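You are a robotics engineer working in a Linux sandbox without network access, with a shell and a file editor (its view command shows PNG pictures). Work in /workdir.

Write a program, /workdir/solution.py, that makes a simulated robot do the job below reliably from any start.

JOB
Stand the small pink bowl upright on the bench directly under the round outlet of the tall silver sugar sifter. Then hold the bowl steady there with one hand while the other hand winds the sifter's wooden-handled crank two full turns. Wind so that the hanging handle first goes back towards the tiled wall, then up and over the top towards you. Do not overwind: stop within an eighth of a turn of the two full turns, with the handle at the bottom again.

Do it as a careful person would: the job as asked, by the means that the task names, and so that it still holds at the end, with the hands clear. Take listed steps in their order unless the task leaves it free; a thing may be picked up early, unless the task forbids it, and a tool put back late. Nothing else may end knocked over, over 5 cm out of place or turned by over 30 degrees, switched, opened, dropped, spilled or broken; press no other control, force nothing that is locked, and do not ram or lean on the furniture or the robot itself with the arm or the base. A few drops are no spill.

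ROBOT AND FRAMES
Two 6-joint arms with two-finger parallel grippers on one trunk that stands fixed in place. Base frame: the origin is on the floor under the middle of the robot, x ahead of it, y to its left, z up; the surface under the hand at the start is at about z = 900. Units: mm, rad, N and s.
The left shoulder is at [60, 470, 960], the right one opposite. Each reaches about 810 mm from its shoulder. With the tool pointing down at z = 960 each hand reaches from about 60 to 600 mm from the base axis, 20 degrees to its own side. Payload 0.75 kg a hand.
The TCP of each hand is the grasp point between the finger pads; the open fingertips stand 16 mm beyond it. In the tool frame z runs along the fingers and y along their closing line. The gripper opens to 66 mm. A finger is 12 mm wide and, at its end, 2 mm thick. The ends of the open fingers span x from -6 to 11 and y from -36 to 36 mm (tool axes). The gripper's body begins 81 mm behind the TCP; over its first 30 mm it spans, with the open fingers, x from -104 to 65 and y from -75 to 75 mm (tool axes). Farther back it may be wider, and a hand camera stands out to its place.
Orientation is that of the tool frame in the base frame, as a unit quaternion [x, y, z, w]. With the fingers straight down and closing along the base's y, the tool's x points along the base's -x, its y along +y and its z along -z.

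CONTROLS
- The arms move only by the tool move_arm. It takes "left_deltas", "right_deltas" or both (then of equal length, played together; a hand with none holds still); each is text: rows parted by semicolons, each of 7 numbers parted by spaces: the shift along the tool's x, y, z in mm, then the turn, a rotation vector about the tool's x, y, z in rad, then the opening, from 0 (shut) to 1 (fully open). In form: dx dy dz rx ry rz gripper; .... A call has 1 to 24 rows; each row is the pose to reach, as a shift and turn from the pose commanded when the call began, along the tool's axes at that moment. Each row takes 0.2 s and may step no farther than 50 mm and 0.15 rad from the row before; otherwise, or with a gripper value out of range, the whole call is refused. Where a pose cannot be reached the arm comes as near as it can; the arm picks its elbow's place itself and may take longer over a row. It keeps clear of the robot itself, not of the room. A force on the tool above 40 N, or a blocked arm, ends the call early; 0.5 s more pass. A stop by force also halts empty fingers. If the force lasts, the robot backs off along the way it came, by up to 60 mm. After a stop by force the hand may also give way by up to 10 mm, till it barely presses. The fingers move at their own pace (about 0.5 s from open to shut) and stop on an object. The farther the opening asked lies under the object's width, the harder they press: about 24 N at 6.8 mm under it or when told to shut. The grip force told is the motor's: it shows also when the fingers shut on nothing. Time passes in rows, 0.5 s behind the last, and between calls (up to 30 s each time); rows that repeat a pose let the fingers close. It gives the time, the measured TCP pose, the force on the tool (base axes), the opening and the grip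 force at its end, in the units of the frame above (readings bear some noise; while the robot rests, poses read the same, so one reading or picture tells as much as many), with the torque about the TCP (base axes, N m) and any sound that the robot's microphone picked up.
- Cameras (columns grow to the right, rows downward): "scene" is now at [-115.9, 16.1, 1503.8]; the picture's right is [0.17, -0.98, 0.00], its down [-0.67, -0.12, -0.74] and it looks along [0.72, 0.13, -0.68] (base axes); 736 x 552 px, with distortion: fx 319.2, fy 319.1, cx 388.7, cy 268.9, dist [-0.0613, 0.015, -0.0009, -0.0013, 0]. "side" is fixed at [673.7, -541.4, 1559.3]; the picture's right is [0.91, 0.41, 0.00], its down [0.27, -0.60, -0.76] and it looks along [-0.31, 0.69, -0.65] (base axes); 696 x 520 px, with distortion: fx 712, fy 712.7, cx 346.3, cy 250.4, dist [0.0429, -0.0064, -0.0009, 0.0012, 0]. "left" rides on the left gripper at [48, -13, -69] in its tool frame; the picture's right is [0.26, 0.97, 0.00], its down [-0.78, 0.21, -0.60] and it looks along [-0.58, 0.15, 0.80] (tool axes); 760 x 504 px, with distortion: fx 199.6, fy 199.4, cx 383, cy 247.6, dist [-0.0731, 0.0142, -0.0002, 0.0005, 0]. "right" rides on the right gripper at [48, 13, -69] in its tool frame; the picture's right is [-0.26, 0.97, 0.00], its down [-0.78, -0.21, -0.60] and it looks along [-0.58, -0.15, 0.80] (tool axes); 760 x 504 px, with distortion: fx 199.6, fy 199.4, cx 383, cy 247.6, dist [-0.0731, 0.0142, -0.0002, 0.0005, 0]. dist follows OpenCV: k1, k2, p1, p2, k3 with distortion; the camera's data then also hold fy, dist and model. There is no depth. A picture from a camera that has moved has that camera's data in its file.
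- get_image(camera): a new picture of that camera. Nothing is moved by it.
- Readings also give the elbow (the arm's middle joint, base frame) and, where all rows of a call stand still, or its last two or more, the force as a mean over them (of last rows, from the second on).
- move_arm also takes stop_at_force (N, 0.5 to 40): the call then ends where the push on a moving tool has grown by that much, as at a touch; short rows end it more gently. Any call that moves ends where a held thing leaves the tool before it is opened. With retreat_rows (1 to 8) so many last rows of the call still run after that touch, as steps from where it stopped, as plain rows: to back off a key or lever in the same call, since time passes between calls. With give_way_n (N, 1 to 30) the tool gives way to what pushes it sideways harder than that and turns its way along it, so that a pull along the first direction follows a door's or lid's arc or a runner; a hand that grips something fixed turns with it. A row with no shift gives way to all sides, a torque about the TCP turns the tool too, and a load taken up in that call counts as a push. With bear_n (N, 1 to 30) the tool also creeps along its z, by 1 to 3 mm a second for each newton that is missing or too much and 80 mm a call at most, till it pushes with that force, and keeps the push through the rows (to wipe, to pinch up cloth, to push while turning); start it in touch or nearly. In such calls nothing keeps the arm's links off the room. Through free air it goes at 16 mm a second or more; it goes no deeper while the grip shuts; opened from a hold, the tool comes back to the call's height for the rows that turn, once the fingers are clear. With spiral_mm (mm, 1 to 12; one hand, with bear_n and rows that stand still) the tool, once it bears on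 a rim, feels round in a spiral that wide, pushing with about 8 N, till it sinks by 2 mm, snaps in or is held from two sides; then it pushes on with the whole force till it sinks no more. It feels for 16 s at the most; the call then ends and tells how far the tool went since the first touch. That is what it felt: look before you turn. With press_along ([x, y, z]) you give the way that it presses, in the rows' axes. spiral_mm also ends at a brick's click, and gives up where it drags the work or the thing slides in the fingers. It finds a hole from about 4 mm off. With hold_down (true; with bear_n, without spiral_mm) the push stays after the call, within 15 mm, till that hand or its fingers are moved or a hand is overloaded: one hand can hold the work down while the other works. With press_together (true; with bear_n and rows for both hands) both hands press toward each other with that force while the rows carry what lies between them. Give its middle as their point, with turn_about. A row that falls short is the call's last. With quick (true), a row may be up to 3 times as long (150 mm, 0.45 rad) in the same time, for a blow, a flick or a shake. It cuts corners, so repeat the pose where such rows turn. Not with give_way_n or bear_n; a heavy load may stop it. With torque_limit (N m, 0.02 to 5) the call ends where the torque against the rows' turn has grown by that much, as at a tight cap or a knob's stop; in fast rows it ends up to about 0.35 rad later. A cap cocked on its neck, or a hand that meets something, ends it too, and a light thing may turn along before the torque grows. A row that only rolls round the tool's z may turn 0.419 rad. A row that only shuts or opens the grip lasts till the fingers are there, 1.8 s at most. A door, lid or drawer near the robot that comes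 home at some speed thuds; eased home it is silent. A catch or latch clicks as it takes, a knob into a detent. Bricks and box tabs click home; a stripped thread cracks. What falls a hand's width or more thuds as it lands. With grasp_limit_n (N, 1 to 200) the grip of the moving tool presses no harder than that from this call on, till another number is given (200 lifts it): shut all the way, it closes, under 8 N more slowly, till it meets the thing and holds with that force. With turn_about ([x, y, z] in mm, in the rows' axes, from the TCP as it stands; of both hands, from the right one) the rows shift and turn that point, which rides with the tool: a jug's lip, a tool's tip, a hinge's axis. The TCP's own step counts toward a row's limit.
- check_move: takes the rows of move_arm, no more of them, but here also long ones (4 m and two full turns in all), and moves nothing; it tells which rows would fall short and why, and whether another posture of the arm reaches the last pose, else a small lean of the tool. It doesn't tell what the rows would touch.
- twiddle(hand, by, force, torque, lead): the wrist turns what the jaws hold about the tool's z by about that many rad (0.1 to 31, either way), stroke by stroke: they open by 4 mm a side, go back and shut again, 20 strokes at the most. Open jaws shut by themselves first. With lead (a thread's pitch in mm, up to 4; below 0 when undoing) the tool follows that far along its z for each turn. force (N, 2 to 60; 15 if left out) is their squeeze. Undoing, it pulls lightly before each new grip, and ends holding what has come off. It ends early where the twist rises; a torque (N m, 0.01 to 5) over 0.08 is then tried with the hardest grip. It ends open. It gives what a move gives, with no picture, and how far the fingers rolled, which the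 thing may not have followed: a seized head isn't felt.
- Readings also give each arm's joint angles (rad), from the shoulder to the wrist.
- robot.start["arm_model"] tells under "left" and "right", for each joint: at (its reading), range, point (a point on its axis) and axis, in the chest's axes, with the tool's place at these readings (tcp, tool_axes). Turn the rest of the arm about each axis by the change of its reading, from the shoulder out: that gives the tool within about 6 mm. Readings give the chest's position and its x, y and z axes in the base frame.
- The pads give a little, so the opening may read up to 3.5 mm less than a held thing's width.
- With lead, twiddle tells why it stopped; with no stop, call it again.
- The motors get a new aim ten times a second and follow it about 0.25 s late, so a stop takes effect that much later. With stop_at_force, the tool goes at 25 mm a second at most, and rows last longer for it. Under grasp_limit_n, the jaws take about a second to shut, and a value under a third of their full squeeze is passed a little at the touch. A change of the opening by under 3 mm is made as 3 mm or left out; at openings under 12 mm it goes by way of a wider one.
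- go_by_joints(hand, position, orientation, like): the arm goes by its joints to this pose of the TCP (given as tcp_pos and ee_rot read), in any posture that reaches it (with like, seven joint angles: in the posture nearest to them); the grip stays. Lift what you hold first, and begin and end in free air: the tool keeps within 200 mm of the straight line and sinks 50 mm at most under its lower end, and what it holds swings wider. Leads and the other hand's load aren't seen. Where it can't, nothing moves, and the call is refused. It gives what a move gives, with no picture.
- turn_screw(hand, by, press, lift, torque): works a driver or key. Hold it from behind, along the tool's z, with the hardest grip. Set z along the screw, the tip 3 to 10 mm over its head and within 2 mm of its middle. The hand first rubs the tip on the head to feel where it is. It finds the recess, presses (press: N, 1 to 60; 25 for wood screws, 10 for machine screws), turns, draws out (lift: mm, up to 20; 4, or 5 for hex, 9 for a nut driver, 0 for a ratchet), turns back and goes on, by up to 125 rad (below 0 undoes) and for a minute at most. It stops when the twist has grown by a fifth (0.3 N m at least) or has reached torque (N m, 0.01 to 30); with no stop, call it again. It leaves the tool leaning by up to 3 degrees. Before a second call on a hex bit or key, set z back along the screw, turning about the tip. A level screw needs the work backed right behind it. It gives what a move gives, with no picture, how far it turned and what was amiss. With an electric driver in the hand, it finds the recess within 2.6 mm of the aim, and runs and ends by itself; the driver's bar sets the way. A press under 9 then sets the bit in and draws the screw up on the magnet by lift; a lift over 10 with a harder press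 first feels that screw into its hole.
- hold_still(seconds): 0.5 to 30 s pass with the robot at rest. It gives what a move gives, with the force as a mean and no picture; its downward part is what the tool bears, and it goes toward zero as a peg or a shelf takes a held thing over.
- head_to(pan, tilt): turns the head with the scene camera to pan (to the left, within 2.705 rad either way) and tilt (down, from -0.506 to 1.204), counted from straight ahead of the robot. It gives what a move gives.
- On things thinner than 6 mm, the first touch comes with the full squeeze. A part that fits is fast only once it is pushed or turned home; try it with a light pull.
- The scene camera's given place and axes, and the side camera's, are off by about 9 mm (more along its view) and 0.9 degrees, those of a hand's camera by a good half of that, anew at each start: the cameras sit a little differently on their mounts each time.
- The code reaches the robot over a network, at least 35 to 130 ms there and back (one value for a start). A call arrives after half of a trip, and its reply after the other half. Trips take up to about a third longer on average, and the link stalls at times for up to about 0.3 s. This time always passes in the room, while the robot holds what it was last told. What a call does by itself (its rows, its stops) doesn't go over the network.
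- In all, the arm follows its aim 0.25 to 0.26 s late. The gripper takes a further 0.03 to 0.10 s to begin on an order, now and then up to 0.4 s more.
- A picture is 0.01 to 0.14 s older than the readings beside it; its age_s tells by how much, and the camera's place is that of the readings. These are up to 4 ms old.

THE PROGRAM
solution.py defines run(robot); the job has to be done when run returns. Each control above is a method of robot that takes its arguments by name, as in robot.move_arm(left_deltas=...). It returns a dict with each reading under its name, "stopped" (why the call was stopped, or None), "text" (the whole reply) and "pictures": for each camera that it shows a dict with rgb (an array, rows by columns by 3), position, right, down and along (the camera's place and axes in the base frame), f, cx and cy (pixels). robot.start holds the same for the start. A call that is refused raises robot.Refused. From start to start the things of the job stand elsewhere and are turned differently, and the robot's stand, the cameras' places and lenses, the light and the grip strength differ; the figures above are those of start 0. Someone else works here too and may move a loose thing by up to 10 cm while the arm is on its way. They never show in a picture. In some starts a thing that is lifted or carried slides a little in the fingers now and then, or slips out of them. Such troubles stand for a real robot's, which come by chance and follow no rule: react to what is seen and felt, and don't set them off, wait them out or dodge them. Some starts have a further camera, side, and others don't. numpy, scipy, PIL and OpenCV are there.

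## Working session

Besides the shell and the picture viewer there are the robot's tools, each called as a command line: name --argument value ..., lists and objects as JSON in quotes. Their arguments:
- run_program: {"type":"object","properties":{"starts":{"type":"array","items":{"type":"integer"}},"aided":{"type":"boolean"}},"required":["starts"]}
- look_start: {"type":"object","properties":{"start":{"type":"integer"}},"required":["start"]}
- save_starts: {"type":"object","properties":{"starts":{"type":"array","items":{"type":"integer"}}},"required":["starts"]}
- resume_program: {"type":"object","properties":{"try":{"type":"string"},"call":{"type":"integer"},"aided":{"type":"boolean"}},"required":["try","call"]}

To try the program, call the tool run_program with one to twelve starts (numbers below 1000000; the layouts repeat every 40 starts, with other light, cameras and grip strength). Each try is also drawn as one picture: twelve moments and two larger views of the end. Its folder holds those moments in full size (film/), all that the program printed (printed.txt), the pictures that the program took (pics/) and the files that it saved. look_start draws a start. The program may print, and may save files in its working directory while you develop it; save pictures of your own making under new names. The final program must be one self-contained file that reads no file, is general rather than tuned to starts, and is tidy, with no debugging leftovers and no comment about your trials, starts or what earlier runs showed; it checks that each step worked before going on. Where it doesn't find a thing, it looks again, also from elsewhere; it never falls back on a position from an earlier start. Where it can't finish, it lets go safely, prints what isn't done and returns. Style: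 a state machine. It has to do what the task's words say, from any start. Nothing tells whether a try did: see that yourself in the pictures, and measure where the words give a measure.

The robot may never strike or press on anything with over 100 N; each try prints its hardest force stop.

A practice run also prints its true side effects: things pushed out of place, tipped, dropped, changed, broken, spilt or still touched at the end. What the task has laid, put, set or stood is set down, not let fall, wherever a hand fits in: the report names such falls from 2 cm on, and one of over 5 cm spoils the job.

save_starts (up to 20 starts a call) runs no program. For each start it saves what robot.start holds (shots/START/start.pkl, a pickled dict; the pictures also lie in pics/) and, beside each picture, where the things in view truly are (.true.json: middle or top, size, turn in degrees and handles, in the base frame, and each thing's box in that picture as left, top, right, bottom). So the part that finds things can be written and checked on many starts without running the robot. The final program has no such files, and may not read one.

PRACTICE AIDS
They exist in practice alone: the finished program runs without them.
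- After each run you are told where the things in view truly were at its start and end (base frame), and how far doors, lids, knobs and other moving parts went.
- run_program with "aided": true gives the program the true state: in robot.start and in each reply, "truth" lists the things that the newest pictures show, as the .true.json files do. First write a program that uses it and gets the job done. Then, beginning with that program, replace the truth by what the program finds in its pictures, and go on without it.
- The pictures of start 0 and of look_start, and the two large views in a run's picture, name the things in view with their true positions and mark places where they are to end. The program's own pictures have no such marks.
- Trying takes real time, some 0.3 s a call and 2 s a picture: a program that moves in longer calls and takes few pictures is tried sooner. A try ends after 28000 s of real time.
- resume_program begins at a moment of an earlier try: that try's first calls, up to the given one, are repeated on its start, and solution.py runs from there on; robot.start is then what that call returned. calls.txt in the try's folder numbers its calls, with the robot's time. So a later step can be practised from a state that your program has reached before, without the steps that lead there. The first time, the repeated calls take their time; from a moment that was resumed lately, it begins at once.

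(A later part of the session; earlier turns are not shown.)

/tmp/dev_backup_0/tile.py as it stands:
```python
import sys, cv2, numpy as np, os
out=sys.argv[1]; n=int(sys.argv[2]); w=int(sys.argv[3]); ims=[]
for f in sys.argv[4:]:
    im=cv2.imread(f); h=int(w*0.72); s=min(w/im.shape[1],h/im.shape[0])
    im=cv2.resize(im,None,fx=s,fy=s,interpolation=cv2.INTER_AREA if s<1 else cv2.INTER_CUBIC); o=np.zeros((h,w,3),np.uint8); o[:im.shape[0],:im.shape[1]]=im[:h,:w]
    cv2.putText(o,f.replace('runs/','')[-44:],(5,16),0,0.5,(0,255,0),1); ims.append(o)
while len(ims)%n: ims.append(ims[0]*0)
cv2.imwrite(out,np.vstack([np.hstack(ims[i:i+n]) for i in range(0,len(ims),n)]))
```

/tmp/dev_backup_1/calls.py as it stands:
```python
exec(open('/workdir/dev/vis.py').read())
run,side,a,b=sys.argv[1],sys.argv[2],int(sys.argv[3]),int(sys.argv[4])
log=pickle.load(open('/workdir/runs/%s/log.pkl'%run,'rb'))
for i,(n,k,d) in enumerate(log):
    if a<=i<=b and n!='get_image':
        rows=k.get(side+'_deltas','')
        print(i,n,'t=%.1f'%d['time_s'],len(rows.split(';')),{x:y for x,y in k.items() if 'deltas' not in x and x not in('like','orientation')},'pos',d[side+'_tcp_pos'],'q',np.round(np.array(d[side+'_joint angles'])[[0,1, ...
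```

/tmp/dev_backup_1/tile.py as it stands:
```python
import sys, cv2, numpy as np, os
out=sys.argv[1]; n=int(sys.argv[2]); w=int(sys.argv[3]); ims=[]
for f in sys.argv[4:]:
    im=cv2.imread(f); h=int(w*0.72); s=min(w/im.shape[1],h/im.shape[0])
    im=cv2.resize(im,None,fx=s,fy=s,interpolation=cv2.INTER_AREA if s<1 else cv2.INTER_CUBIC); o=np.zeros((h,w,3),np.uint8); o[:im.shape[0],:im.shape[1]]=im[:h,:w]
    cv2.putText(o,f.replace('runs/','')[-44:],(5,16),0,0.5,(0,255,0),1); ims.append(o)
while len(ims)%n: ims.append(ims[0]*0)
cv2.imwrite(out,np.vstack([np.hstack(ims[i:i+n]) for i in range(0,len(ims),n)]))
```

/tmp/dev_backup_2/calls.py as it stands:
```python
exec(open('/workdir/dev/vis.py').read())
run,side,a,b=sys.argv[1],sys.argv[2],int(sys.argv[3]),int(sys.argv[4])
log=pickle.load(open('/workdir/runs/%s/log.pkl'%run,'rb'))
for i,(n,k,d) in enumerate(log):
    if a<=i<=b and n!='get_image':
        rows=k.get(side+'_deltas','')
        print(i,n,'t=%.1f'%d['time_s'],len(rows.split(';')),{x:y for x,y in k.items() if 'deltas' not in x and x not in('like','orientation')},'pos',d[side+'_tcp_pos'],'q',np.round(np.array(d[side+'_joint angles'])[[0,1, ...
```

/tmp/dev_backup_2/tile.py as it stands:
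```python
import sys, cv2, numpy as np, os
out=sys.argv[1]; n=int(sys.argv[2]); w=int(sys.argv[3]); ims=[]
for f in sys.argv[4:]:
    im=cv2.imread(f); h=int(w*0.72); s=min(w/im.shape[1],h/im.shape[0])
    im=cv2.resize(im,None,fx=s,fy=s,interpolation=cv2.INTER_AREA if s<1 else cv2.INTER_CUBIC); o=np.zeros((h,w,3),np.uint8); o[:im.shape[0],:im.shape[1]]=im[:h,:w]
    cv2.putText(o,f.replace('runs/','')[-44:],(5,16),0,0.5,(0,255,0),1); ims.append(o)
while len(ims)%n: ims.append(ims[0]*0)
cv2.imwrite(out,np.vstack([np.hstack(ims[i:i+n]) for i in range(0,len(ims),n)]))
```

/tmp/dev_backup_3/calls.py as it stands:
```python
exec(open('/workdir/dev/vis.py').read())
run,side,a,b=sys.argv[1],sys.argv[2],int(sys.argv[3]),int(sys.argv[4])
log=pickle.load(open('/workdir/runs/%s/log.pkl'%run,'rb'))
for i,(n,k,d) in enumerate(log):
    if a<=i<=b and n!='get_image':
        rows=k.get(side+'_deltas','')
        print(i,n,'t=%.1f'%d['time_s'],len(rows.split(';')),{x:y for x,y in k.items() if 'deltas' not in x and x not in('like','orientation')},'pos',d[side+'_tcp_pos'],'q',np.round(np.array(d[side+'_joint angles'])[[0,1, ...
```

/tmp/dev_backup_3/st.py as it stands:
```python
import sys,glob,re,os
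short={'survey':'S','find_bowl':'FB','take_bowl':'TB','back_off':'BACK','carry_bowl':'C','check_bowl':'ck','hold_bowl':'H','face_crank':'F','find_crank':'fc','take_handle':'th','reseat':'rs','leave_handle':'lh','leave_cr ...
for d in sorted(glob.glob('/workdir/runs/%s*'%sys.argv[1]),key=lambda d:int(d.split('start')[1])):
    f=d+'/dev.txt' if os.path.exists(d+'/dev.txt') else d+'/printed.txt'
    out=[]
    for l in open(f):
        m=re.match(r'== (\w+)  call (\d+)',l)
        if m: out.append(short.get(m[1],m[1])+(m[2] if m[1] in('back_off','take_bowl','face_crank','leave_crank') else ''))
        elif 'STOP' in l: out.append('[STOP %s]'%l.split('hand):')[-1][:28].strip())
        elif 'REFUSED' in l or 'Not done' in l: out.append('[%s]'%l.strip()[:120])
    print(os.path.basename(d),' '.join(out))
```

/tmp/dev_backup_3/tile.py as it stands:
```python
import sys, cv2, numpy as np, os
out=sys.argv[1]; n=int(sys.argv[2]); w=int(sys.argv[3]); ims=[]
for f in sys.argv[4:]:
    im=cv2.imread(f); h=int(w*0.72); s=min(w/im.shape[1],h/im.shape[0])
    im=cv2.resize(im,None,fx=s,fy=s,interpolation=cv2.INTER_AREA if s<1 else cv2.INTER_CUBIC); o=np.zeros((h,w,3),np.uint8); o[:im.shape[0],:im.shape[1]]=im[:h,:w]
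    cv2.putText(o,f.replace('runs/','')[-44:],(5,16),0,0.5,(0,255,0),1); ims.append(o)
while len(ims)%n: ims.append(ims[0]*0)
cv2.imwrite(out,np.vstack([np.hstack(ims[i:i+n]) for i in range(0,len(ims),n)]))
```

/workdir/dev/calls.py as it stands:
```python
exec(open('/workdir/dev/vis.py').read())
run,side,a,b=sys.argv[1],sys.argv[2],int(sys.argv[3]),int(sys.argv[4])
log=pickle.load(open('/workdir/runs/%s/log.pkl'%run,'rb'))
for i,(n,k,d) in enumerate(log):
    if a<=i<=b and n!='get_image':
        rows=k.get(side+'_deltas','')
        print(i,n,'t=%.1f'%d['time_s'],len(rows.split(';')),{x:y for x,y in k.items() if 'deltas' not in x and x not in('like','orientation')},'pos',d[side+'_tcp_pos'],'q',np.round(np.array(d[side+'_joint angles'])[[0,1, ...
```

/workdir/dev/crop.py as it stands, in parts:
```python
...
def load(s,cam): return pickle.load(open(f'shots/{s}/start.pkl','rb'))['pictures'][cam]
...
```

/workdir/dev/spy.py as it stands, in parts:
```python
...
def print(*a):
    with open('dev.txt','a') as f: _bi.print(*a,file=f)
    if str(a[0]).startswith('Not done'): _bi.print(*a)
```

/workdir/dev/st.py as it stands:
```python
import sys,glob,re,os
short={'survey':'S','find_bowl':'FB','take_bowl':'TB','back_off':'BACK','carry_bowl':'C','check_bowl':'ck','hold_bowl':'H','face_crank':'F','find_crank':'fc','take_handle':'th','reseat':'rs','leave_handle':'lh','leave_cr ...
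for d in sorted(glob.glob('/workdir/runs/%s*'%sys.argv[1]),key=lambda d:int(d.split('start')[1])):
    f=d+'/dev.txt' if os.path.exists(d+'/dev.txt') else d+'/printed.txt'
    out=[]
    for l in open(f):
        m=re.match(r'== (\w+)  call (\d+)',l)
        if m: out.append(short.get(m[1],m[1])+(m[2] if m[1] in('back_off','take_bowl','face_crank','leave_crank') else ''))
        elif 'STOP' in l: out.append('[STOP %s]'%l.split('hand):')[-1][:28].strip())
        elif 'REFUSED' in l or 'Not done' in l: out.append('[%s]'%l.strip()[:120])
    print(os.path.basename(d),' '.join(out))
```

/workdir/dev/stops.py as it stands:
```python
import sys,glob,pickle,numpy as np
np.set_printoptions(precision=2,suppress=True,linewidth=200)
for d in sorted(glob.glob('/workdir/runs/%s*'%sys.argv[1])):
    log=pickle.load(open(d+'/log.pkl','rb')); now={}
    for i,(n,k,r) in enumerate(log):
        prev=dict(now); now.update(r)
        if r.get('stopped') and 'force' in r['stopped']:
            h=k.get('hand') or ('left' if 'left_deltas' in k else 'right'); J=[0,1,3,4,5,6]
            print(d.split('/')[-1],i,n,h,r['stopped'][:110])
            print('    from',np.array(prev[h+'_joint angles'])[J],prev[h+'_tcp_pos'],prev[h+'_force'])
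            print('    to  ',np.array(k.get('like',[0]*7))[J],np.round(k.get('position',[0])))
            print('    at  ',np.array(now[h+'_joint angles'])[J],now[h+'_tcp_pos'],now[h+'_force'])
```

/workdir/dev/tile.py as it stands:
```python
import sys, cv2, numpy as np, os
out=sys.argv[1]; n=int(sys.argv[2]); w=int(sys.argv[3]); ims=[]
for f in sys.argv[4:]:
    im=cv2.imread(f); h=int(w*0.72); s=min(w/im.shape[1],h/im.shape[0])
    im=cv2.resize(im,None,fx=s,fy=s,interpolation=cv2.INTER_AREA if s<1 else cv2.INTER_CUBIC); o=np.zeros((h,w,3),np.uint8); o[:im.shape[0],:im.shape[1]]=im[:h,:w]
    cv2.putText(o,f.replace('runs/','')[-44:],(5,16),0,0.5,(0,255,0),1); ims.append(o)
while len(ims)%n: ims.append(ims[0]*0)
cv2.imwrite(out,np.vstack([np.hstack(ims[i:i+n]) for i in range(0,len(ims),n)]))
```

run_program --starts '[31,71,3,23,33,60]' --aided true

```text
start 31: the program ran to its end; ended at 488 s after 409 calls; force stops 9, the hardest at 40 N; side effects: none; picture: runs/033_start31/film.png
truly, at the start (base frame, mm): small bowl middle [551.0, -87.0, 928.0], turned -33.0 degrees; sugar sifter stand top [640.0, -130.0, 900.0], turned 180.0 degrees; sugar sifter crank middle [640.0, -215.0, 1033.0], turned to 0.0 degrees (shut 0.0, open 360.0); poppy seed tin lid middle [440.0, 420.0, 1010.0], turned -90.0 degrees; poppy seed tin middle [440.0, 420.0, 950.0], turned -90.0 degrees; jam filler lever middle [608.0, 547.0, 1108.0], turned to -0.0 degrees (shut 0.0, open 45.0); egg wash bowl middle [440.0, -350.0, 920.0], turned 180.0 degrees; bread roll middle [410.0, 700.0, 917.0]; plum pastry middle [419.0, 60.0, 915.0]; small steel bowl middle [640.0, 280.0, 930.0], turned 180.0 degrees; chilled pie in its tin middle [562.0, -350.0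, 915.0], turned 180.0 degrees; poppy seed mill crank middle [640.0, 195.0, 1033.0], turned to 0.0 degrees (shut 0.0, open 360.0)
truly, at the end (base frame, mm): small bowl middle [633.0, -124.0, 928.0], turned -6.0 degrees; sugar sifter stand top [640.0, -130.0, 900.0], turned 180.0 degrees; sugar sifter crank middle [650.0, -215.0, 1034.0], turned to 728.7 degrees (shut 0.0, open 360.0); glazing brush middle [735.0, -360.0, 906.0], turned -90.0 degrees; dough ball middle [760.0, -530.0, 919.0]; chilled pie in its tin middle [562.0, -350.0, 915.0], turned 180.0 degrees; egg wash bowl middle [440.0, -350.0, 920.0], turned 180.0 degrees; rolling pin middle [580.0, -650.0, 928.0], turned -90.0 degrees; dough ball middle [760.0, -650.0, 920.0]; plum pastry middle [419.0, 60.0, 915.0]; baking tray middle [790.0, -650.0, 908.0], turned -90.0 degrees; dough ball middle [760.0, -770.0, 919.0]; poppy seed mill crank middle [640.0, 195.0, 1033.0], turned to 0.0 degrees (shut 0.0, open 360.0); nozzle drawer middle [431.0, -550.0, 697.0], slid to 0.0 (shut 0.0, open 370.0)
truly, parts that move: sugar sifter crank turns from 0 (shut) to 360 (open) degrees: 0 at the start, 0 to 728.7 on the way, 728.7 at the end; jam filler lever turns from 0 (shut) to 45 (open) degrees: -0 at the start, -0 to -0 on the way, -0 at the end; poppy seed mill crank turns from 0 (shut) to 360 (open) degrees: 0 at the start, 0 to 0 on the way, 0 at the end; nozzle drawer slides from 0 (shut) to 370 (open) mm: 0 at the start, 0 to 0 on the way, 0 at the end

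start 71: the program ran to its end; ended at 257 s after 213 calls; force stops 4, the hardest at 82 N; side effects: none; picture: runs/033_start71/film.png
truly, at the start (base frame, mm): small bowl middle [551.0, -87.0, 928.0], turned -33.0 degrees; sugar sifter stand top [640.0, -130.0, 900.0], turned -180.0 degrees; sugar sifter crank middle [640.0, -215.0, 1033.0], turned to 0.0 degrees (shut 0.0, open 360.0); plum pastry middle [419.0, 60.0, 915.0]; egg wash bowl middle [440.0, -350.0, 920.0], turned 180.0 degrees; chilled pie in its tin middle [562.0, -350.0, 915.0], turned 180.0 degrees; poppy seed mill crank middle [640.0, 195.0, 1033.0], turned to 0.0 degrees (shut 0.0, open 360.0); poppy seed tin lid middle [440.0, 420.0, 1010.0], turned -90.0 degrees; poppy seed tin middle [440.0, 420.0, 950.0], turned -90.0 degrees
truly, at the end (base frame, mm): small bowl middle [642.0, -130.0, 928.0], turned -10.0 degrees; sugar sifter stand top [640.0, -130.0, 900.0], turned -180.0 degrees; sugar sifter crank middle [640.0, -215.0, 1033.0], turned to 0.0 degrees (shut 0.0, open 360.0); egg wash bowl middle [440.0, -350.0, 920.0], turned 180.0 degrees; chilled pie in its tin middle [562.0, -350.0, 915.0], turned 180.0 degrees; plum pastry middle [419.0, 60.0, 915.0]; poppy seed mill crank middle [640.0, 195.0, 1033.0], turned to 0.0 degrees (shut 0.0, open 360.0); glazing brush middle [735.0, -360.0, 906.0], turned -90.0 degrees; small steel bowl middle [640.0, 280.0, 930.0], turned 180.0 degrees
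truly, parts that move: sugar sifter crank turns from 0 (shut) to 360 (open) degrees: 0 at the start, 0 to 0 on the way, 0 at the end; poppy seed mill crank turns from 0 (shut) to 360 (open) degrees: 0 at the start, 0 to 0 on the way, 0 at the end; jam filler lever turns from 0 (shut) to 45 (open) degrees: -0 at the start, -0 to -0 on the way, -0 at the end
Not done: no success in the step take_bowl. The crank has gone 0 of 720 degrees.

start 3: the program ran to its end; ended at 526 s after 393 calls; force stops 0; side effects: none; picture: runs/033_start3/film.png
truly, at the start (base frame, mm): small bowl middle [605.0, 58.0, 928.0], turned 4.0 degrees; sugar sifter stand top [690.0, 70.0, 900.0], turned -180.0 degrees; sugar sifter crank middle [690.0, -15.0, 1033.0], turned to 0.0 degrees (shut 0.0, open 360.0); egg wash bowl middle [490.0, -150.0, 920.0], turned 180.0 degrees; plum pastry middle [469.0, 260.0, 915.0]; chilled pie in its tin middle [612.0, -150.0, 915.0], turned 180.0 degrees
truly, at the end (base frame, mm): small bowl middle [685.0, 78.0, 928.0], turned 6.0 degrees; sugar sifter stand top [690.0, 70.0, 900.0], turned -180.0 degrees; sugar sifter crank middle [685.0, -15.0, 1033.0], turned to 715.5 degrees (shut 0.0, open 360.0); dough ball middle [810.0, -330.0, 919.0]; glazing brush middle [785.0, -160.0, 906.0], turned -90.0 degrees; chilled pie in its tin middle [612.0, -150.0, 915.0], turned 180.0 degrees; plum pastry middle [469.0, 260.0, 915.0]; dough ball middle [810.0, -450.0, 920.0]; baking tray middle [840.0, -450.0, 908.0], turned -90.0 degrees; poppy seed mill crank middle [690.0, 395.0, 1033.0], turned to 0.0 degrees (shut 0.0, open 360.0); rolling pin middle [630.0, -450.0, 928.0], turned -90.0 degrees; egg wash bowl middle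 [490.0, -150.0, 920.0], turned 180.0 degrees; dough ball middle [810.0, -570.0, 919.0]; small steel bowl middle [690.0, 480.0, 930.0], turned 180.0 degrees; nozzle drawer middle [481.0, -350.0, 697.0], slid to 0.0 (shut 0.0, open 370.0)
truly, parts that move: sugar sifter crank turns from 0 (shut) to 360 (open) degrees: 0 at the start, -4.1 to 715.6 on the way, 715.5 at the end; poppy seed mill crank turns from 0 (shut) to 360 (open) degrees: 0 at the start, 0 to 0 on the way, 0 at the end; nozzle drawer slides from 0 (shut) to 370 (open) mm: 0 at the start, 0 to 0 on the way, 0 at the end

start 23: the program ran to its end; ended at 602 s after 435 calls; force stops 0; side effects: none; picture: runs/033_start23/film.png
truly, at the start (base frame, mm): small bowl middle [552.0, 70.0, 928.0], turned 147.0 degrees; sugar sifter stand top [690.0, 70.0, 900.0], turned 180.0 degrees; sugar sifter crank middle [690.0, -15.0, 1033.0], turned to 0.0 degrees (shut 0.0, open 360.0); plum pastry middle [469.0, 260.0, 915.0]; egg wash bowl middle [490.0, -150.0, 920.0], turned 180.0 degrees; chilled pie in its tin middle [612.0, -150.0, 915.0], turned 180.0 degrees
truly, at the end (base frame, mm): small bowl middle [691.0, 71.0, 928.0], turned 154.0 degrees; sugar sifter stand top [690.0, 70.0, 900.0], turned 180.0 degrees; sugar sifter crank middle [685.0, -15.0, 1033.0], turned to 715.7 degrees (shut 0.0, open 360.0); dough ball middle [810.0, -330.0, 919.0]; glazing brush middle [785.0, -160.0, 906.0], turned -90.0 degrees; plum pastry middle [469.0, 260.0, 915.0]; chilled pie in its tin middle [612.0, -150.0, 915.0], turned 180.0 degrees; dough ball middle [810.0, -450.0, 920.0]; baking tray middle [840.0, -450.0, 908.0], turned -90.0 degrees; rolling pin middle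 [630.0, -450.0, 928.0], turned -90.0 degrees; poppy seed mill crank middle [690.0, 395.0, 1033.0], turned to 0.0 degrees (shut 0.0, open 360.0); egg wash bowl middle [490.0, -150.0, 920.0], turned 180.0 degrees; dough ball middle [810.0, -570.0, 919.0]; small steel bowl middle [690.0, 480.0, 930.0], turned 180.0 degrees; nozzle drawer middle [481.0, -350.0, 697.0], slid to 0.0 (shut 0.0, open 370.0)
truly, parts that move: sugar sifter crank turns from 0 (shut) to 360 (open) degrees: 0 at the start, -3.6 to 715.8 on the way, 715.7 at the end; poppy seed mill crank turns from 0 (shut) to 360 (open) degrees: 0 at the start, 0 to 0 on the way, 0 at the end; nozzle drawer slides from 0 (shut) to 370 (open) mm: 0 at the start, 0 to 0 on the way, 0 at the end

start 33: the program ran to its end; ended at 653 s after 519 calls; force stops 0; side effects: none; picture: runs/033_start33/film.png
truly, at the start (base frame, mm): small bowl middle [580.0, 74.0, 928.0], turned -139.0 degrees; sugar sifter stand top [690.0, 70.0, 900.0], turned 180.0 degrees; sugar sifter crank middle [690.0, -15.0, 1033.0], turned to 0.0 degrees (shut 0.0, open 360.0); poppy seed tin lid middle [490.0, 620.0, 1010.0], turned -90.0 degrees; poppy seed tin middle [490.0, 620.0, 950.0], turned -90.0 degrees; egg wash bowl middle [490.0, -150.0, 920.0], turned 180.0 degrees; bread roll middle [460.0, 900.0, 917.0]; chilled pie in its tin middle [612.0, -150.0, 915.0], turned 180.0 degrees; jam filler lever middle [658.0, 747.0, 1108.0], turned to -0.0 degrees (shut 0.0, open 45.0); plum pastry middle [469.0, 260.0, 915.0]
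truly, at the end (base frame, mm): small bowl middle [694.0, 71.0, 928.0], turned -105.0 degrees; sugar sifter stand top [690.0, 70.0, 900.0], turned 180.0 degrees; sugar sifter crank middle [690.0, -15.0, 1033.0], turned to 720.0 degrees (shut 0.0, open 360.0); dough ball middle [810.0, -330.0, 919.0]; glazing brush middle [785.0, -160.0, 906.0], turned -90.0 degrees; chilled pie in its tin middle [612.0, -150.0, 915.0], turned 180.0 degrees; plum pastry middle [469.0, 260.0, 915.0]; dough ball middle [810.0, -450.0, 920.0]; baking tray middle [840.0, -450.0, 908.0], turned -90.0 degrees; rolling pin middle [630.0, -450.0, 928.0], turned -90.0 degrees; poppy seed mill crank middle [690.0, 395.0, 1033.0], turned to 0.0 degrees (shut 0.0, open 360.0); egg wash bowl middle [490.0, -150.0, 920.0], turned 180.0 degrees; dough ball middle [810.0, -570.0, 919.0]; small steel bowl middle [690.0, 480.0, 930.0], turned 180.0 degrees; nozzle drawer middle [481.0, -350.0, 697.0], slid to 0.0 (shut 0.0, open 370.0)
truly, parts that move: sugar sifter crank turns from 0 (shut) to 360 (open) degrees: 0 at the start, -3.9 to 720 on the way, 720 at the end; jam filler lever turns from 0 (shut) to 45 (open) degrees: -0 at the start, -0 to -0 on the way, -0 at the end; poppy seed mill crank turns from 0 (shut) to 360 (open) degrees: 0 at the start, 0 to 0 on the way, 0 at the end; nozzle drawer slides from 0 (shut) to 370 (open) mm: 0 at the start, 0 to 0 on the way, 0 at the end

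start 60: the program ran to its end; ended at 511 s after 412 calls; force stops 0; side effects: none; picture: runs/033_start60/film.png
truly, at the start (base frame, mm): small bowl middle [602.0, 29.0, 928.0], turned -127.0 degrees; sugar sifter stand top [690.0, 70.0, 900.0], turned 180.0 degrees; sugar sifter crank middle [690.0, -15.0, 1033.0], turned to 0.0 degrees (shut 0.0, open 360.0); egg wash bowl middle [490.0, -150.0, 920.0], turned 180.0 degrees; plum pastry middle [469.0, 260.0, 915.0]; chilled pie in its tin middle [612.0, -150.0, 915.0], turned 180.0 degrees
truly, at the end (base frame, mm): small bowl middle [694.0, 68.0, 928.0], turned -111.0 degrees; sugar sifter stand top [690.0, 70.0, 900.0], turned 180.0 degrees; sugar sifter crank middle [691.0, -15.0, 1033.0], turned to 720.6 degrees (shut 0.0, open 360.0); dough ball middle [810.0, -330.0, 919.0]; glazing brush middle [785.0, -160.0, 906.0], turned -90.0 degrees; chilled pie in its tin middle [612.0, -150.0, 915.0], turned 180.0 degrees; plum pastry middle [469.0, 260.0, 915.0]; dough ball middle [810.0, -450.0, 920.0]; baking tray middle [840.0, -450.0, 908.0], turned -90.0 degrees; rolling pin middle [630.0, -450.0, 928.0], turned -90.0 degrees; poppy seed mill crank middle [690.0, 395.0, 1033.0], turned to 0.0 degrees (shut 0.0, open 360.0); egg wash bowl middle [490.0, -150.0, 920.0], turned 180.0 degrees; dough ball middle [810.0, -570.0, 919.0]; small steel bowl middle [690.0, 480.0, 930.0], turned 180.0 degrees; nozzle drawer middle [481.0, -350.0, 697.0], slid to 0.0 (shut 0.0, open 370.0)
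truly, parts that move: sugar sifter crank turns from 0 (shut) to 360 (open) degrees: 0 at the start, -2.5 to 720.6 on the way, 720.6 at the end; poppy seed mill crank turns from 0 (shut) to 360 (open) degrees: 0 at the start, 0 to 0 on the way, 0 at the end; nozzle drawer slides from 0 (shut) to 370 (open) mm: 0 at the start, 0 to 0 on the way, 0 at the end
```

```bash
cd /workdir && python dev/st.py 033 | cut -c1-900; python dev/stops.py 033_start71 | cut -c1-150; sed -n 1,75p runs/033_start71/dev.txt | cut -c1-150
```

```text
033_start3 S FB TB22 C ck H F43 fc th lh70 fc th lh84 fc HUB HUB HUB HUB lh149 fc [REFUSED go it found no way there; nothing moved] th lh168 fc th rs lh206 fc th rs lh231 fc HUB HUB HUB HUB lh296 fc [REFUSED go it found no way there; nothing moved] th lh315 fc th rs lh347 fc th rs lh364 fc th lh380 fc END
033_start23 S FB TB20 BACK29 TB33 C ck H F60 fc th rs lh93 fc HUB HUB HUB HUB HUB HUB lh188 fc th lh207 fc th rs rs lh258 fc HUB HUB HUB HUB HUB HUB lh353 fc th lh372 fc th rs lh404 fc th lh424 fc END
033_start31 S FB TB24 C ck TB51 C [STOP the force on the tool passe] BACK65 TB69 C [STOP the force on the tool passe] BACK85 [STOP the force on the tool passe] TB89 C [STOP the force on the tool passe] BACK103 [STOP the force on the tool passe] TB107 C [STOP the force on the tool passe] BACK125 TB129 C [STOP the force on the tool passe] BACK148 TB152 C [STOP the force on the tool passe] BACK169 TB173 C BACK191 [STOP the force on the tool passe] TB195 C ck H change_hands rest_on_bowl F273 fc th lh304 fc th lh358 fc th rs lh399 fc END
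033_start33 S FB TB19 C ck TB38 C ck TB54 C ck H F74 fc th lh101 fc HUB HUB HUB HUB HUB HUB HUB HUB HUB lh239 fc [REFUSED go it found no way there; nothing moved] th lh262 fc th rs lh307 fc HUB HUB HUB HUB HUB HUB HUB HUB lh429 fc th lh452 fc th rs lh489 fc th lh507 fc END
033_start60 S FB TB20 C ck TB42 C ck H F66 fc th lh93 fc th lh112 fc th lh127 fc HUB HUB HUB HUB lh193 fc [REFUSED go it found no way there; nothing moved] th lh212 fc th lh251 fc th lh265 fc th lh278 fc HUB HUB HUB HUB lh345 fc [REFUSED go it found no way there; nothing moved] th lh364 fc th lh399 fc END
033_start71 S FB TB28 TB34 C ck TB54 C ck H BACK82 TB86 C ck H change_hands rest_on_bowl [STOP the force on the tool passe] [STOP the force on the tool passe] [STOP the force on the tool passe] [STOP the force on the tool passe] FB TB187 BACK191 TB192 BACK196 TB197 BACK201 TB202 BACK206 TB207 BACK211 END [Not done: no success in the step take_bowl. The crank has gone 0 of 720 degrees.]
033_start71 140 go_by_joints left stopped (left hand): the force on the tool passed its limit at 82 N (the readings are from after the stop); th
    from [0.84 0.98 0.53 0.08 0.41 0.03] [566.3, -109.8, 1030.0] [8.2, -8.4, 6.2]
    to   [0.76 0.93 0.36 0.07 0.09 0.03] [ 609.  -57. 1212.]
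    at   [ 0.85  1.04  0.4  -0.04  0.33  0.09] [579.4, -114.8, 1060.8] [3.7, -6.7, 1.8]
033_start71 141 go_by_joints left stopped (left hand): the force on the tool passed its limit at 60 N (the readings are from after the stop); th
    from [ 0.85  1.04  0.4  -0.04  0.33  0.09] [579.4, -114.8, 1060.8] [3.7, -6.7, 1.8]
    to   [0.76 0.99 0.36 0.07 0.09 0.03] [ 619.  -66. 1164.]
    at   [ 0.83  1.07  0.39 -0.03  0.27  0.12] [593.6, -108.6, 1055.3] [5.1, -7.4, 3.0]
033_start71 174 go_by_joints left stopped (left hand): the force on the tool passed its limit at 40 N (the readings are from after the stop); th
    from [0.93 1.02 0.47 0.07 0.42 0.03] [518.9, -153.7, 1019.7] [12.8, -15.5, 2.8]
    to   [ 0.88  0.75  0.45  0.05  0.53 -0.37] [ 515.  -93. 1222.]
    at   [ 0.9   0.97  0.46  0.05  0.5  -0.26] [531.9, -132.5, 1049.9] [-14.8, 18.4, -6.2]
033_start71 175 go_by_joints left stopped (left hand): the force on the tool passed its limit at 40 N (the readings are from after the stop); th
    from [ 0.9   0.97  0.46  0.05  0.5  -0.26] [531.9, -132.5, 1049.9] [-14.8, 18.4, -6.2]
    to   [ 0.85  0.68  0.45  0.03  0.59 -0.68] [ 520.  -61. 1256.]
    at   [ 0.88  0.92  0.47  0.04  0.54 -0.51] [541.6, -114.1, 1076.6] [-12.6, 14.6, -6.0]
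== survey  call 0 t=0
scene sifter [ 653.1 -129.1  897.3] 0.4878924787044525
== find_bowl  call 16 t=20
  26 bowl [557. -82. 931.] tilt 4 clear 0.48 pink 0.71 | tilt 0 err [6. 5. 3.] | gap 66.0
  28 bowl [566. -80. 929.] tilt 2 clear 0.61 pink 0.73 | tilt 0 err [15.  7.  1.] | gap 66.0
== take_bowl  call 28 t=36
dip 50 homing False
  30 bowl [561. -85. 928.] tilt 1 clear 0.54 pink 0.68 | tilt 0 err [10.  2.  0.] | gap 66.0
  32 bowl [507. -57. 932.] tilt 2 clear 0.46 pink 0.37 | tilt 0 err [7. 6. 4.] | gap 66.0
== take_bowl  call 34 t=47
dip 60 homing False
  36 bowl [510. -61. 925.] tilt 2 clear 0.62 pink 0.58 | tilt 0 err [10.  2. -3.] | gap 66.0
  38 bowl [506. -57. 931.] tilt 3 clear 0.64 pink 0.68 | tilt 0 err [6. 6. 3.] | gap 66.0
  41 bowl [506. -56. 932.] tilt 2 clear 0.62 pink 0.43 | tilt 0 err [6. 7. 4.] | gap 66.0
== carry_bowl  call 42 t=56
  45 bowl [509. -55. 944.] tilt 1 clear 0.55 pink 0.62 | tilt 1 err [8. 4. 3.] | gap 66.0
  47 bowl [ 515. -133.  943.] tilt 2 clear 0.53 pink 0.60 | tilt 1 err [6. 6. 3.] | gap 66.0
  49 bowl [ 523. -144.  944.] tilt 3 clear 0.54 pink 0.58 | tilt 1 err [6. 6. 4.] | gap 66.0
== check_bowl  call 50 t=64
  52 bowl [ 523. -145.  932.] tilt 2 clear 0.58 pink 0.43 | tilt 0 err [5. 5. 4.] | gap 66.0
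miss [124.5  19.7   0. ]
== take_bowl  call 54 t=69
dip 36 homing True
  56 bowl [ 527. -145.  932.] tilt 3 clear 0.58 pink 0.85 | tilt 0 err [9. 5. 4.] | gap 66.0
  58 bowl [ 528. -144.  931.] tilt 6 clear 0.49 pink 0.72 | tilt 0 err [10.  6.  3.] | gap 66.0
  61 bowl [ 524. -144.  932.] tilt 1 clear 0.51 pink 0.59 | tilt 0 err [6. 6. 4.] | gap 66.0
== carry_bowl  call 65 t=83
  68 bowl [ 528. -135.  941.] tilt 4 clear 0.59 pink 0.77 | tilt 2 err [8. 8. 3.] | gap 66.0
  70 bowl [ 606. -128.  941.] tilt 3 clear 0.64 pink 0.75 | tilt 2 err [9. 7. 3.] | gap 66.0
  75 bowl [ 648. -122.  932.] tilt 3 clear 0.49 pink 0.80 | tilt 6 err [10.  4.  2.] | gap 66.0
== check_bowl  call 78 t=100
  80 bowl [ 645. -121.  931.] tilt 2 clear 0.63 pink 0.70 | tilt 0 err [8. 7. 3.] | gap 66.0
miss [ 2.4 -1.6 -0. ]
== hold_bowl  call 80 t=101
  82 bowl [ 660. -117.  931.] tilt 5 clear 0.41 pink 0.76 | tilt 4 err [10.  9.  2.] | gap 66.0
miss [-12.2  -5.   -0. ]
== back_off  call 82 t=105
  86 bowl [ 659. -121.  928.] tilt 3 clear 0.53 pink 0.80 | tilt 0 err [10.  6. -0.] | gap 66.0
== take_bowl  call 86 t=111
dip 36 homing True
  88 bowl [ 659. -121.  928.] tilt 3 clear 0.60 pink 0.86 | tilt 0 err [10.  6.  0.] | gap 66.0
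  90 bowl [ 659. -122.  929.] tilt 3 clear 0.48 pink 0.80 | tilt 0 err [10.  5.  1.] | gap 66.0
  93 bowl [ 657. -121.  930.] tilt 1 clear 0.57 pink 0.62 | tilt 0 err [8. 6. 2.] | gap 66.0
== carry_bowl  call 96 t=126
  101 bowl [ 664. -117.  935.] tilt 0 clear 0.55 pink 0.65 | tilt 4 err [9. 7. 2.] | gap 66.0
  106 bowl [ 648. -123.  936.] tilt 1 clear 0.58 pink 0.77 | tilt 4 err [9. 6. 2.] | gap 66.0
== check_bowl  call 110 t=140
  112 bowl [ 651. -123.  930.] tilt 0 clear 0.70 pink 0.68 | tilt 0 err [9. 6. 2.] | gap 66.0
miss [-3.  1. -0.]
== hold_bowl  call 112 t=142
  114 bowl [ 648. -122.  931.] tilt 2 clear 0.57 pink 0.79 | tilt 3 err [7. 7. 2.] | gap 66.0
miss [ 0.5  0.1 -0. ]
== change_hands  call 114 t=146
  130 l z [ 3. 16.  2.] [-3.6  4.6  2.8] clear 0.47 n 648 spot [8. 8. 2.]
== rest_on_bowl  call 138 t=178
  139 l z [ 2. -4. -4.] [ 0.1  0.4 -0.9] clear 0.43 n 862 spot [ 7. 15.  3.]
  139 bowl [ 658. -120.  928.] tilt 0 clear 0.60 pink 0.55 | tilt 0 err [16. 10.  0.] | gap 30.1
   STOP call 140 stopped (left hand): the force on the tool passed its limit at 82 N (the readings are from after the stop); the commanded pose is now
   STOP call 141 stopped (left hand): the force on the tool passed its limit at 60 N (the readings are from after the stop); the commanded pose is now
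   height 88.7 [-2.5, 5.6, -0.5] [642.0, -130.0, 928.0] 0
   height 87.4 [10.6, -13.4, -0.2] [642.0, -130.0, 928.0] 0
   height 84.3 [-2.3, 1.4, -3.2] [642.0, -130.0, 928.0] 0
   height 88.6 [-14.9, 17.0, -4.8] [642.0, -130.0, 928.0] 0
   height 83.0 [8.7, -9.0, 0.7] [642.0, -130.0, 928.0] 0
   height 85.9 [-4.8, 5.1, -1.1] [642.0, -130.0, 928.0] 0
   height 72.9 [15.8, -18.2, 1.3] [642.0, -130.0, 928.0] 0
   height 76.7 [-14.5, 14.5, -5.5] [642.0, -130.0, 928.0] 0
   height 73.7 [-7.7, 7.5, -3.1] [642.0, -130.0, 928.0] 0
   height 72.9 [-0.2, -0.6, -1.7] [642.0, -130.0, 928.0] 0
   height 63.2 [-7.4, 8.4, -4.9] [642.0, -130.0, 928.0] 0
   height 63.9 [6.0, -6.3, 0.2] [642.0, -130.0, 928.0] 0
   height 60.4 [-4.7, 3.4, -3.0] [642.0, -130.0, 928.0] 0
   height 54.9 [12.4, -13.9, -0.7] [642.0, -130.0, 928.0] 0
   height 55.1 [5.5, -4.7, -1.7] [642.0, -130.0, 928.0] 0
   height 55.3 [-10.9, 12.1, -4.1] [642.0, -130.0, 928.0] 0
```

```bash
cd /workdir && python dev/stops.py 033_start31 | grep -v "to   \[0. 0." | cut -c1-130 | head -18; sed -n 88,104p runs/033_start71/dev.txt | cut -c1-150; grep -n -A45 "== change_hands" runs/033_start31/dev.txt | cut -c1-130 | head -30; grep -A12 "call 51 " runs/033_start31/dev.txt | cut -c1-130; python dev/tile.py /tmp/a.png 2 760 runs/033_start31/ov_062.jpg runs/033_start31/film/03_* runs/033_start31/film/08_* runs/033_start71/ov_139.jpg 2>&1 | tail -1; ls runs/033_start31/ov_06*
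```

```text
033_start31 65 move_arm right stopped in row 1 (right hand): the force on the tool passed its limit at 40 N (the readings are from
    from [ 0.73  0.72  1.03 -0.76  0.72 -2.38] [618.0, -93.1, 966.9] [-30.4, -22.0, -4.8]
    to   [0 0 0 0 0 0] [0]
    at   [ 0.73  0.73  1.02 -0.75  0.73 -2.38] [617.6, -90.8, 966.4] [8.2, 8.9, 2.4]
033_start31 85 move_arm right stopped in row 1 (right hand): the force on the tool passed its limit at 40 N (the readings are from
    from [ 0.71  0.8   0.9  -0.67  0.77 -2.53] [633.7, -90.6, 962.0] [-27.5, -17.8, -10.5]
    to   [0 0 0 0 0 0] [0]
    at   [ 0.7   0.8   0.91 -0.67  0.76 -2.52] [637.9, -97.2, 962.0] [1.7, 1.0, -0.4]
033_start31 87 move_arm right stopped in row 3 (right hand): the force on the tool passed its limit at 40 N (the readings are from
    from [ 0.7   0.8   0.91 -0.67  0.76 -2.52] [637.7, -97.3, 961.8] [3.3, 3.8, 1.3]
    to   [0 0 0 0 0 0] [0]
    at   [ 0.71  0.76  0.96 -0.68  0.76 -2.5 ] [626.9, -98.2, 961.9] [-21.8, -18.5, -5.1]
033_start31 103 move_arm right stopped in row 1 (right hand): the force on the tool passed its limit at 40 N (the readings are fro
    from [ 0.72  0.79  0.94 -0.79  0.73 -2.39] [636.2, -91.6, 963.7] [28.8, 25.5, -6.3]
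    to   [0 0 0 0 0 0] [0]
    at   [ 0.72  0.78  0.95 -0.79  0.73 -2.38] [634.4, -91.2, 964.1] [-13.4, -10.7, -2.4]
033_start31 105 move_arm right stopped in row 3 (right hand): the force on the tool passed its limit at 40 N (the readings are fro
    from [ 0.72  0.79  0.95 -0.79  0.73 -2.39] [634.3, -91.1, 964.1] [-16.7, -13.8, -3.5]
   height 27.2 [-10.3, 11.1, -4.4] [642.0, -130.0, 928.0] 0
   height 32.4 [-6.1, 7.8, -2.2] [642.0, -130.0, 928.0] 0
   STOP call 174 stopped (left hand): the force on the tool passed its limit at 40 N (the readings are from after the stop); the commanded pose is now
   STOP call 175 stopped (left hand): the force on the tool passed its limit at 40 N (the readings are from after the stop); the commanded pose is now
== find_bowl  call 175 t=212
  185 bowl [ 646. -124.  933.] tilt 2 clear 0.27 pink 0.38 | tilt 0 err [4. 6. 5.] | gap 30.1
  187 bowl [ 650. -123.  927.] tilt 1 clear 0.46 pink 0.70 | tilt 0 err [ 8.  7. -1.] | gap 30.1
== take_bowl  call 187 t=226
dip 36 homing True
== back_off  call 191 t=233
  192 bowl [ 653. -123.  928.] tilt 3 clear 0.65 pink 0.85 | tilt 0 err [11.  7.  0.] | gap 30.1
== take_bowl  call 192 t=233
dip 36 homing True
== back_off  call 196 t=238
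  197 bowl [ 653. -123.  928.] tilt 2 clear 0.64 pink 0.87 | tilt 0 err [11.  7.  0.] | gap 30.1
== take_bowl  call 197 t=238
dip 36 homing True
108:== change_hands  call 223 t=270
109-  239 l z [ 5. 12. -1.] [-3.4  4.5  2.9] clear 0.52 n 631 spot [ 7.  6. -1.]
110-== rest_on_bowl  call 247 t=302
111-  248 l z [ 1. -0.  3.] [-0.2 -0.2 -0.8] clear 0.41 n 849 spot [ 8. 10. -1.]
112-  248 bowl [ 647. -116.  927.] tilt 0 clear 0.60 pink 0.59 | tilt 0 err [14.  9. -1.] | gap 30.0
113-   height 24.3 [17.6, -12.4, -4.5] [633.0, -125.0, 928.0] 0
114-   height 23.2 [31.8, -15.1, -5.9] [633.0, -125.0, 928.0] 0
115-   height 27.6 [-13.3, 5.2, -4.0] [633.0, -125.0, 928.0] 0
116-   height 31.7 [-16.9, 9.2, -3.9] [633.0, -125.0, 928.0] 0
117-   height 31.5 [-4.6, 3.1, -3.1] [633.0, -125.0, 928.0] 0
118-   height 32.8 [-19.8, 12.2, -0.5] [633.0, -125.0, 928.0] 0
119-   height 32.6 [-19.1, 16.5, -2.8] [633.0, -125.0, 928.0] 0
120-   height 31.1 [17.8, -10.6, 1.4] [633.0, -125.0, 928.0] 0
121-   height 29.4 [12.6, -7.9, 1.5] [633.0, -125.0, 928.0] 0
122-   height 26.8 [-13.3, 9.9, -1.9] [633.0, -125.0, 928.0] 0
123-   height 24.3 [16.0, -10.5, 1.1] [633.0, -125.0, 928.0] 0
124-   height 20.3 [-21.3, 17.0, -2.3] [633.0, -125.0, 928.0] 0
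125-   height 20.6 [-22.2, 18.3, -1.7] [633.0, -125.0, 928.0] 0
126-   height 16.1 [2.3, -0.5, -0.8] [633.0, -125.0, 928.0] 0
127-   height 13.9 [-21.6, 15.8, -2.5] [633.0, -125.0, 928.0] 0
128-   height 12.2 [-11.3, 9.9, -1.2] [633.0, -125.0, 928.0] 0
129-   height 10.1 [9.1, -6.6, 1.6] [633.0, -125.0, 928.0] 0
130-   height 6.4 [15.7, -12.0, -0.4] [633.0, -125.0, 928.0] 0
131-   height 2.4 [-17.3, 15.0, -3.4] [633.0, -125.0, 928.0] 0
132-   height 1.1 [16.8, -12.3, 0.5] [633.0, -125.0, 928.0] 0
133-   height 0.1 [-9.5, 6.4, -1.8] [633.0, -124.0, 928.0] 0
134-   height -0.0 [17.7, -15.4, 2.3] [633.0, -124.0, 928.0] 1
135-== face_crank  call 273 t=324
136-== find_crank  call 280 t=331
137-  281 r z [-1. -1.  0.] [ 0.4  0.4 -0.2] clear 0.59 n 236 spot [ 7.  8. -1.] angle -1 score 0.40 (true 0.0)
== take_bowl  call 51 t=62
dip 39 homing True
  53 bowl [ 520. -152.  934.] tilt 2 clear 0.56 pink 0.85 | tilt 0 err [4. 2. 6.] | gap 66.0
  55 bowl [ 520. -151.  934.] tilt 4 clear 0.55 pink 0.73 | tilt 0 err [4. 3. 6.] | gap 66.0
  57 bowl [ 518. -150.  933.] tilt 1 clear 0.56 pink 0.74 | tilt 0 err [2. 4. 5.] | gap 66.0
== carry_bowl  call 59 t=73
  61 bowl [ 523. -148.  935.] tilt 6 clear 0.36 pink 0.77 | tilt 8 err [3. 0. 2.] | gap 66.0
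  63 bowl [ 603. -137.  935.] tilt 3 clear 0.40 pink 0.79 | tilt 8 err [5. 2. 1.] | gap 66.0
   STOP call 65 stopped in row 1 (right hand): the force on the tool passed its limit at 40 N (the readings are from after the sto
== back_off  call 65 t=81
  69 bowl [ 635. -115.  930.] tilt 1 clear 0.60 pink 0.79 | tilt 0 err [2. 5. 2.] | gap 66.0
== take_bowl  call 69 t=85
dip 39 homing True
AttributeError: 'NoneType' object has no attribute 'shape'
runs/033_start31/ov_061.jpg
runs/033_start31/ov_063.jpg
runs/033_start31/ov_069.jpg
```

```bash
cd /workdir && cat > dev/radial.py <<'E'
import sys,glob,pickle,numpy as np
J=[0,1,3,4,5,6]; out=[]
for pat in sys.argv[1:]:
  for d in sorted(glob.glob('/workdir/runs/%s*'%pat)):
    try: log=pickle.load(open(d+'/log.pkl','rb'))
    except Exception: continue
    now={}; m={'left':[],'right':[]}
    for i,(n,k,r) in enumerate(log):
        now.update(r)
        for h in m:
            if n=='move_arm' and h+'_deltas' in k and k[h+'_deltas'].count(';')>1: m[h].append((np.linalg.norm(now[h+'_force']),now[h+'_joint angles'][3]))
    out.append(d.split('start')[-1]+':'+'/'.join('%s%.0f@%.1f'%(h[0],*max(v)) for h,v in m.items() if v))
print(' '.join(out))
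E
python dev/radial.py 022 023 024 030 031 033; python dev/calls.py 033_start71 right 186 196 | cut -c1-170;  python dev/calls.py 033_start31 right 60 88 | cut -c1-150; python - <<'E'
import pickle
log=pickle.load(open('/workdir/runs/033_start31/log.pkl','rb'))
print(log[65][2]['stopped']); print([ (i,log[i][2]['right_force']) for i in range(74,88) if log[i][0]=='move_arm'])
E
```

```text
8:l26@1.3 0:l26@1.0 10:l30@0.9 11:l24@1.1 1:l29@1.0 13:l25@1.2 15:l26@1.1 19:l29@1.0 21:l24@1.3 26:l24@1.2 30:l26@1.0 34:l30@0.9 39:l22@1.4 4:l19@1.4 6:l25@1.2 7:l29@1.1 12:l29@0.9 20:l32@0.7 23:l35@0.7/r23@0.0 3:l33@0.8 33:l29@0.9/r30@0.0 40:l26@1.0 42:l20@1.4 48:l26@1.2 49:l25@1.2 50:l32@0.8 51:l26@1.0 56:l21@1.5 57:l28@0.9 67:l25@1.2 72:l24@1.3 23:l35@0.7 3:l35@0.8/r25@0.4 31:l16@1.5/r38@1.0 33:l34@0.7/r24@0.4 60:l31@0.8/r28@0.4 71:l16@1.5/r32@1.5
186 move_arm t=226.1 7 {} pos [392.4, -178.8, 1096.8] q [  998.  -194.  2070. -1304.   681. -1829.] gap 30.1 | ["right joints allow a turn about the tool's z of: [4.887, 
188 move_arm t=230.4 7 {} pos [527.9, -111.0, 1039.1] q [  838.   344.  1496. -1030.   675. -2094.] gap 28.5 | ['right hand out of reach, approached as far as the arm can
189 move_arm t=231.2 1 {} pos [527.9, -111.0, 1039.1] q [  838.   346.  1494. -1030.   675. -2094.] gap 28.5 | ['right hand out of reach, approached as far as the arm can
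190 move_arm t=232.1 1 {} pos [527.9, -111.0, 1039.0] q [  838.   346.  1494. -1030.   675. -2094.] gap 28.5 | ['right hand out of reach, approached as far as the arm can
191 move_arm t=232.8 1 {} pos [527.9, -111.0, 1039.0] q [  838.   346.  1494. -1030.   675. -2094.] gap 28.5 | ["right joints allow a turn about the tool's z of: [1.92, -
193 move_arm t=235.8 1 {} pos [527.9, -111.0, 1039.0] q [  836.   346.  1494. -1030.   675. -2094.] gap 28.5 | ['right hand out of reach, approached as far as the arm can
194 move_arm t=236.6 1 {} pos [527.9, -111.0, 1039.0] q [  836.   346.  1494. -1030.   675. -2094.] gap 28.5 | ["right joints allow a turn about the tool's z of: [1.92, -
195 move_arm t=237.4 1 {} pos [527.9, -111.0, 1039.0] q [  836.   346.  1494. -1030.   675. -2094.] gap 28.5 | ["right joints allow a turn about the tool's z of: [1.92, -
196 move_arm t=238.3 1 {} pos [528.0, -111.0, 1039.0] q [  836.   346.  1494. -1030.   675. -2094.] gap 28.5 | ["right joints allow a turn about the tool's z of: [1.92, -
60 move_arm t=74.2 2 {} pos [504.6, -113.8, 968.0] q [  841.   367.  1651. -1054.   574. -2025.] gap 6.0 | ["right joints allow a turn about the tool'
62 move_arm t=77.5 7 {} pos [583.0, -104.1, 968.3] q [  756.   585.  1285.  -871.   648. -2257.] gap 5.7 | ["right joints allow a turn about the tool'
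64 move_arm t=80.5 4 {} pos [618.0, -93.1, 966.9] q [  730.   724.  1035.  -756.   721. -2382.] gap 5.7 | ["right joints allow a turn about the tool's
65 move_arm t=81.4 1 {} pos [617.6, -90.8, 966.4] q [  731.   730.  1023.  -747.   730. -2379.] gap 5.7 | ["right joints allow a turn about the tool's
66 move_arm t=82.5 2 {} pos [617.5, -90.9, 965.2] q [  731.   730.  1028.  -749.   726. -2382.] gap 29.7 | ["right joints allow a turn about the tool'
67 move_arm t=84.1 5 {} pos [572.3, -99.3, 1022.9] q [  778.   517.  1223.  -787.   740. -2327.] gap 29.7 | ["right joints allow a turn about the tool
68 go_by_joints t=84.9 1 {'hand': 'right', 'position': [569.372784527164, -100.07131120115181, 1034.0325927438014]} pos [570.0, -99.8, 1021.4] q [  78
70 move_arm t=87.4 1 {} pos [547.7, -90.9, 1017.7] q [  826.   483.  1288.  -824.   761. -2292.] gap 29.7 | ["right joints allow a turn about the tool
72 move_arm t=90.5 4 {} pos [594.3, -83.1, 982.5] q [  771.   654.  1115.  -806.   721. -2332.] gap 29.7 | ["right joints allow a turn about the tool'
74 move_arm t=93.4 4 {} pos [623.7, -78.0, 955.6] q [  742.   785.   970.  -773.   714. -2384.] gap 29.7 | ["right joints allow a turn about the tool'
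76 move_arm t=97.0 2 {'grasp_limit_n': 20} pos [625.1, -79.1, 955.8] q [  738.   789.   962.  -771.   717. -2393.] gap 5.4 | ["right joints allow a tu
77 move_arm t=98.5 2 {} pos [625.4, -80.1, 964.4] q [  737.   785.   932.  -735.   752. -2428.] gap 4.2 | ["right joints allow a turn about the tool's
78 move_arm t=99.2 1 {} pos [624.7, -79.3, 964.7] q [  740.   785.   930.  -735.   754. -2428.] gap 4.2 | ["right joints allow a turn about the tool's
79 move_arm t=100.0 1 {} pos [623.9, -79.2, 964.8] q [  740.   785.   930.  -726.   756. -2436.] gap 4.2 | ["right joints allow a turn about the tool'
80 move_arm t=100.8 1 {} pos [623.6, -79.5, 964.7] q [  738.   785.   925.  -714.   764. -2452.] gap 4.2 | ["right joints allow a turn about the tool'
82 move_arm t=103.3 2 {} pos [623.3, -80.8, 963.8] q [  737.   787.   920.  -702.   775. -2471.] gap 4.2 | ["right joints allow a turn about the tool'
83 move_arm t=104.1 1 {} pos [623.1, -80.9, 963.1] q [  735.   787.   916.  -682.   777. -2494.] gap 4.2 | ["right joints allow a turn about the tool'
84 move_arm t=104.9 1 {} pos [633.7, -90.6, 962.0] q [  709.   798.   902.  -667.   768. -2531.] gap 3.9 | ["right joints allow a turn about the tool'
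85 move_arm t=106.1 1 {} pos [637.9, -97.2, 962.0] q [  698.   796.   908.  -674.   763. -2515.] gap 3.9 | ["right joints allow a turn about the tool'
86 move_arm t=107.3 2 {} pos [637.7, -97.3, 961.8] q [  698.   796.   908.  -674.   764. -2519.] gap 30.0 | ["right joints allow a turn about the tool
87 move_arm t=108.5 6 {} pos [626.9, -98.2, 961.9] q [  709.   759.   965.  -677.   763. -2505.] gap 30.0 | ["right joints allow a turn about the tool
88 go_by_joints t=109.2 1 {'hand': 'right', 'position': [627.1528857658213, -97.02423147211842, 986.6997616711669]} pos [626.7, -98.4, 961.8] q [  709
stopped in row 1 (right hand): the force on the tool passed its limit at 40 N (the readings are from after the stop); the commanded pose is now the measured one
[(74, [-19.2, -17.1, -2.0]), (76, [-8.8, -7.1, 3.6]), (77, [10.1, 11.3, -7.3]), (78, [-0.3, -1.4, -10.7]), (79, [8.2, 10.1, -9.8]), (80, [-24.3, -19.9, -6.7]), (82, [-6.4, 1.0, -15.9]), (83, [-21.6, -5.9, -18.6]), (84, [-27.5, -17.8, -10.5]), (85, [1.7, 1.0, -0.4]), (86, [3.3, 3.8, 1.3]), (87, [-21.8, -18.5, -5.1])]
```

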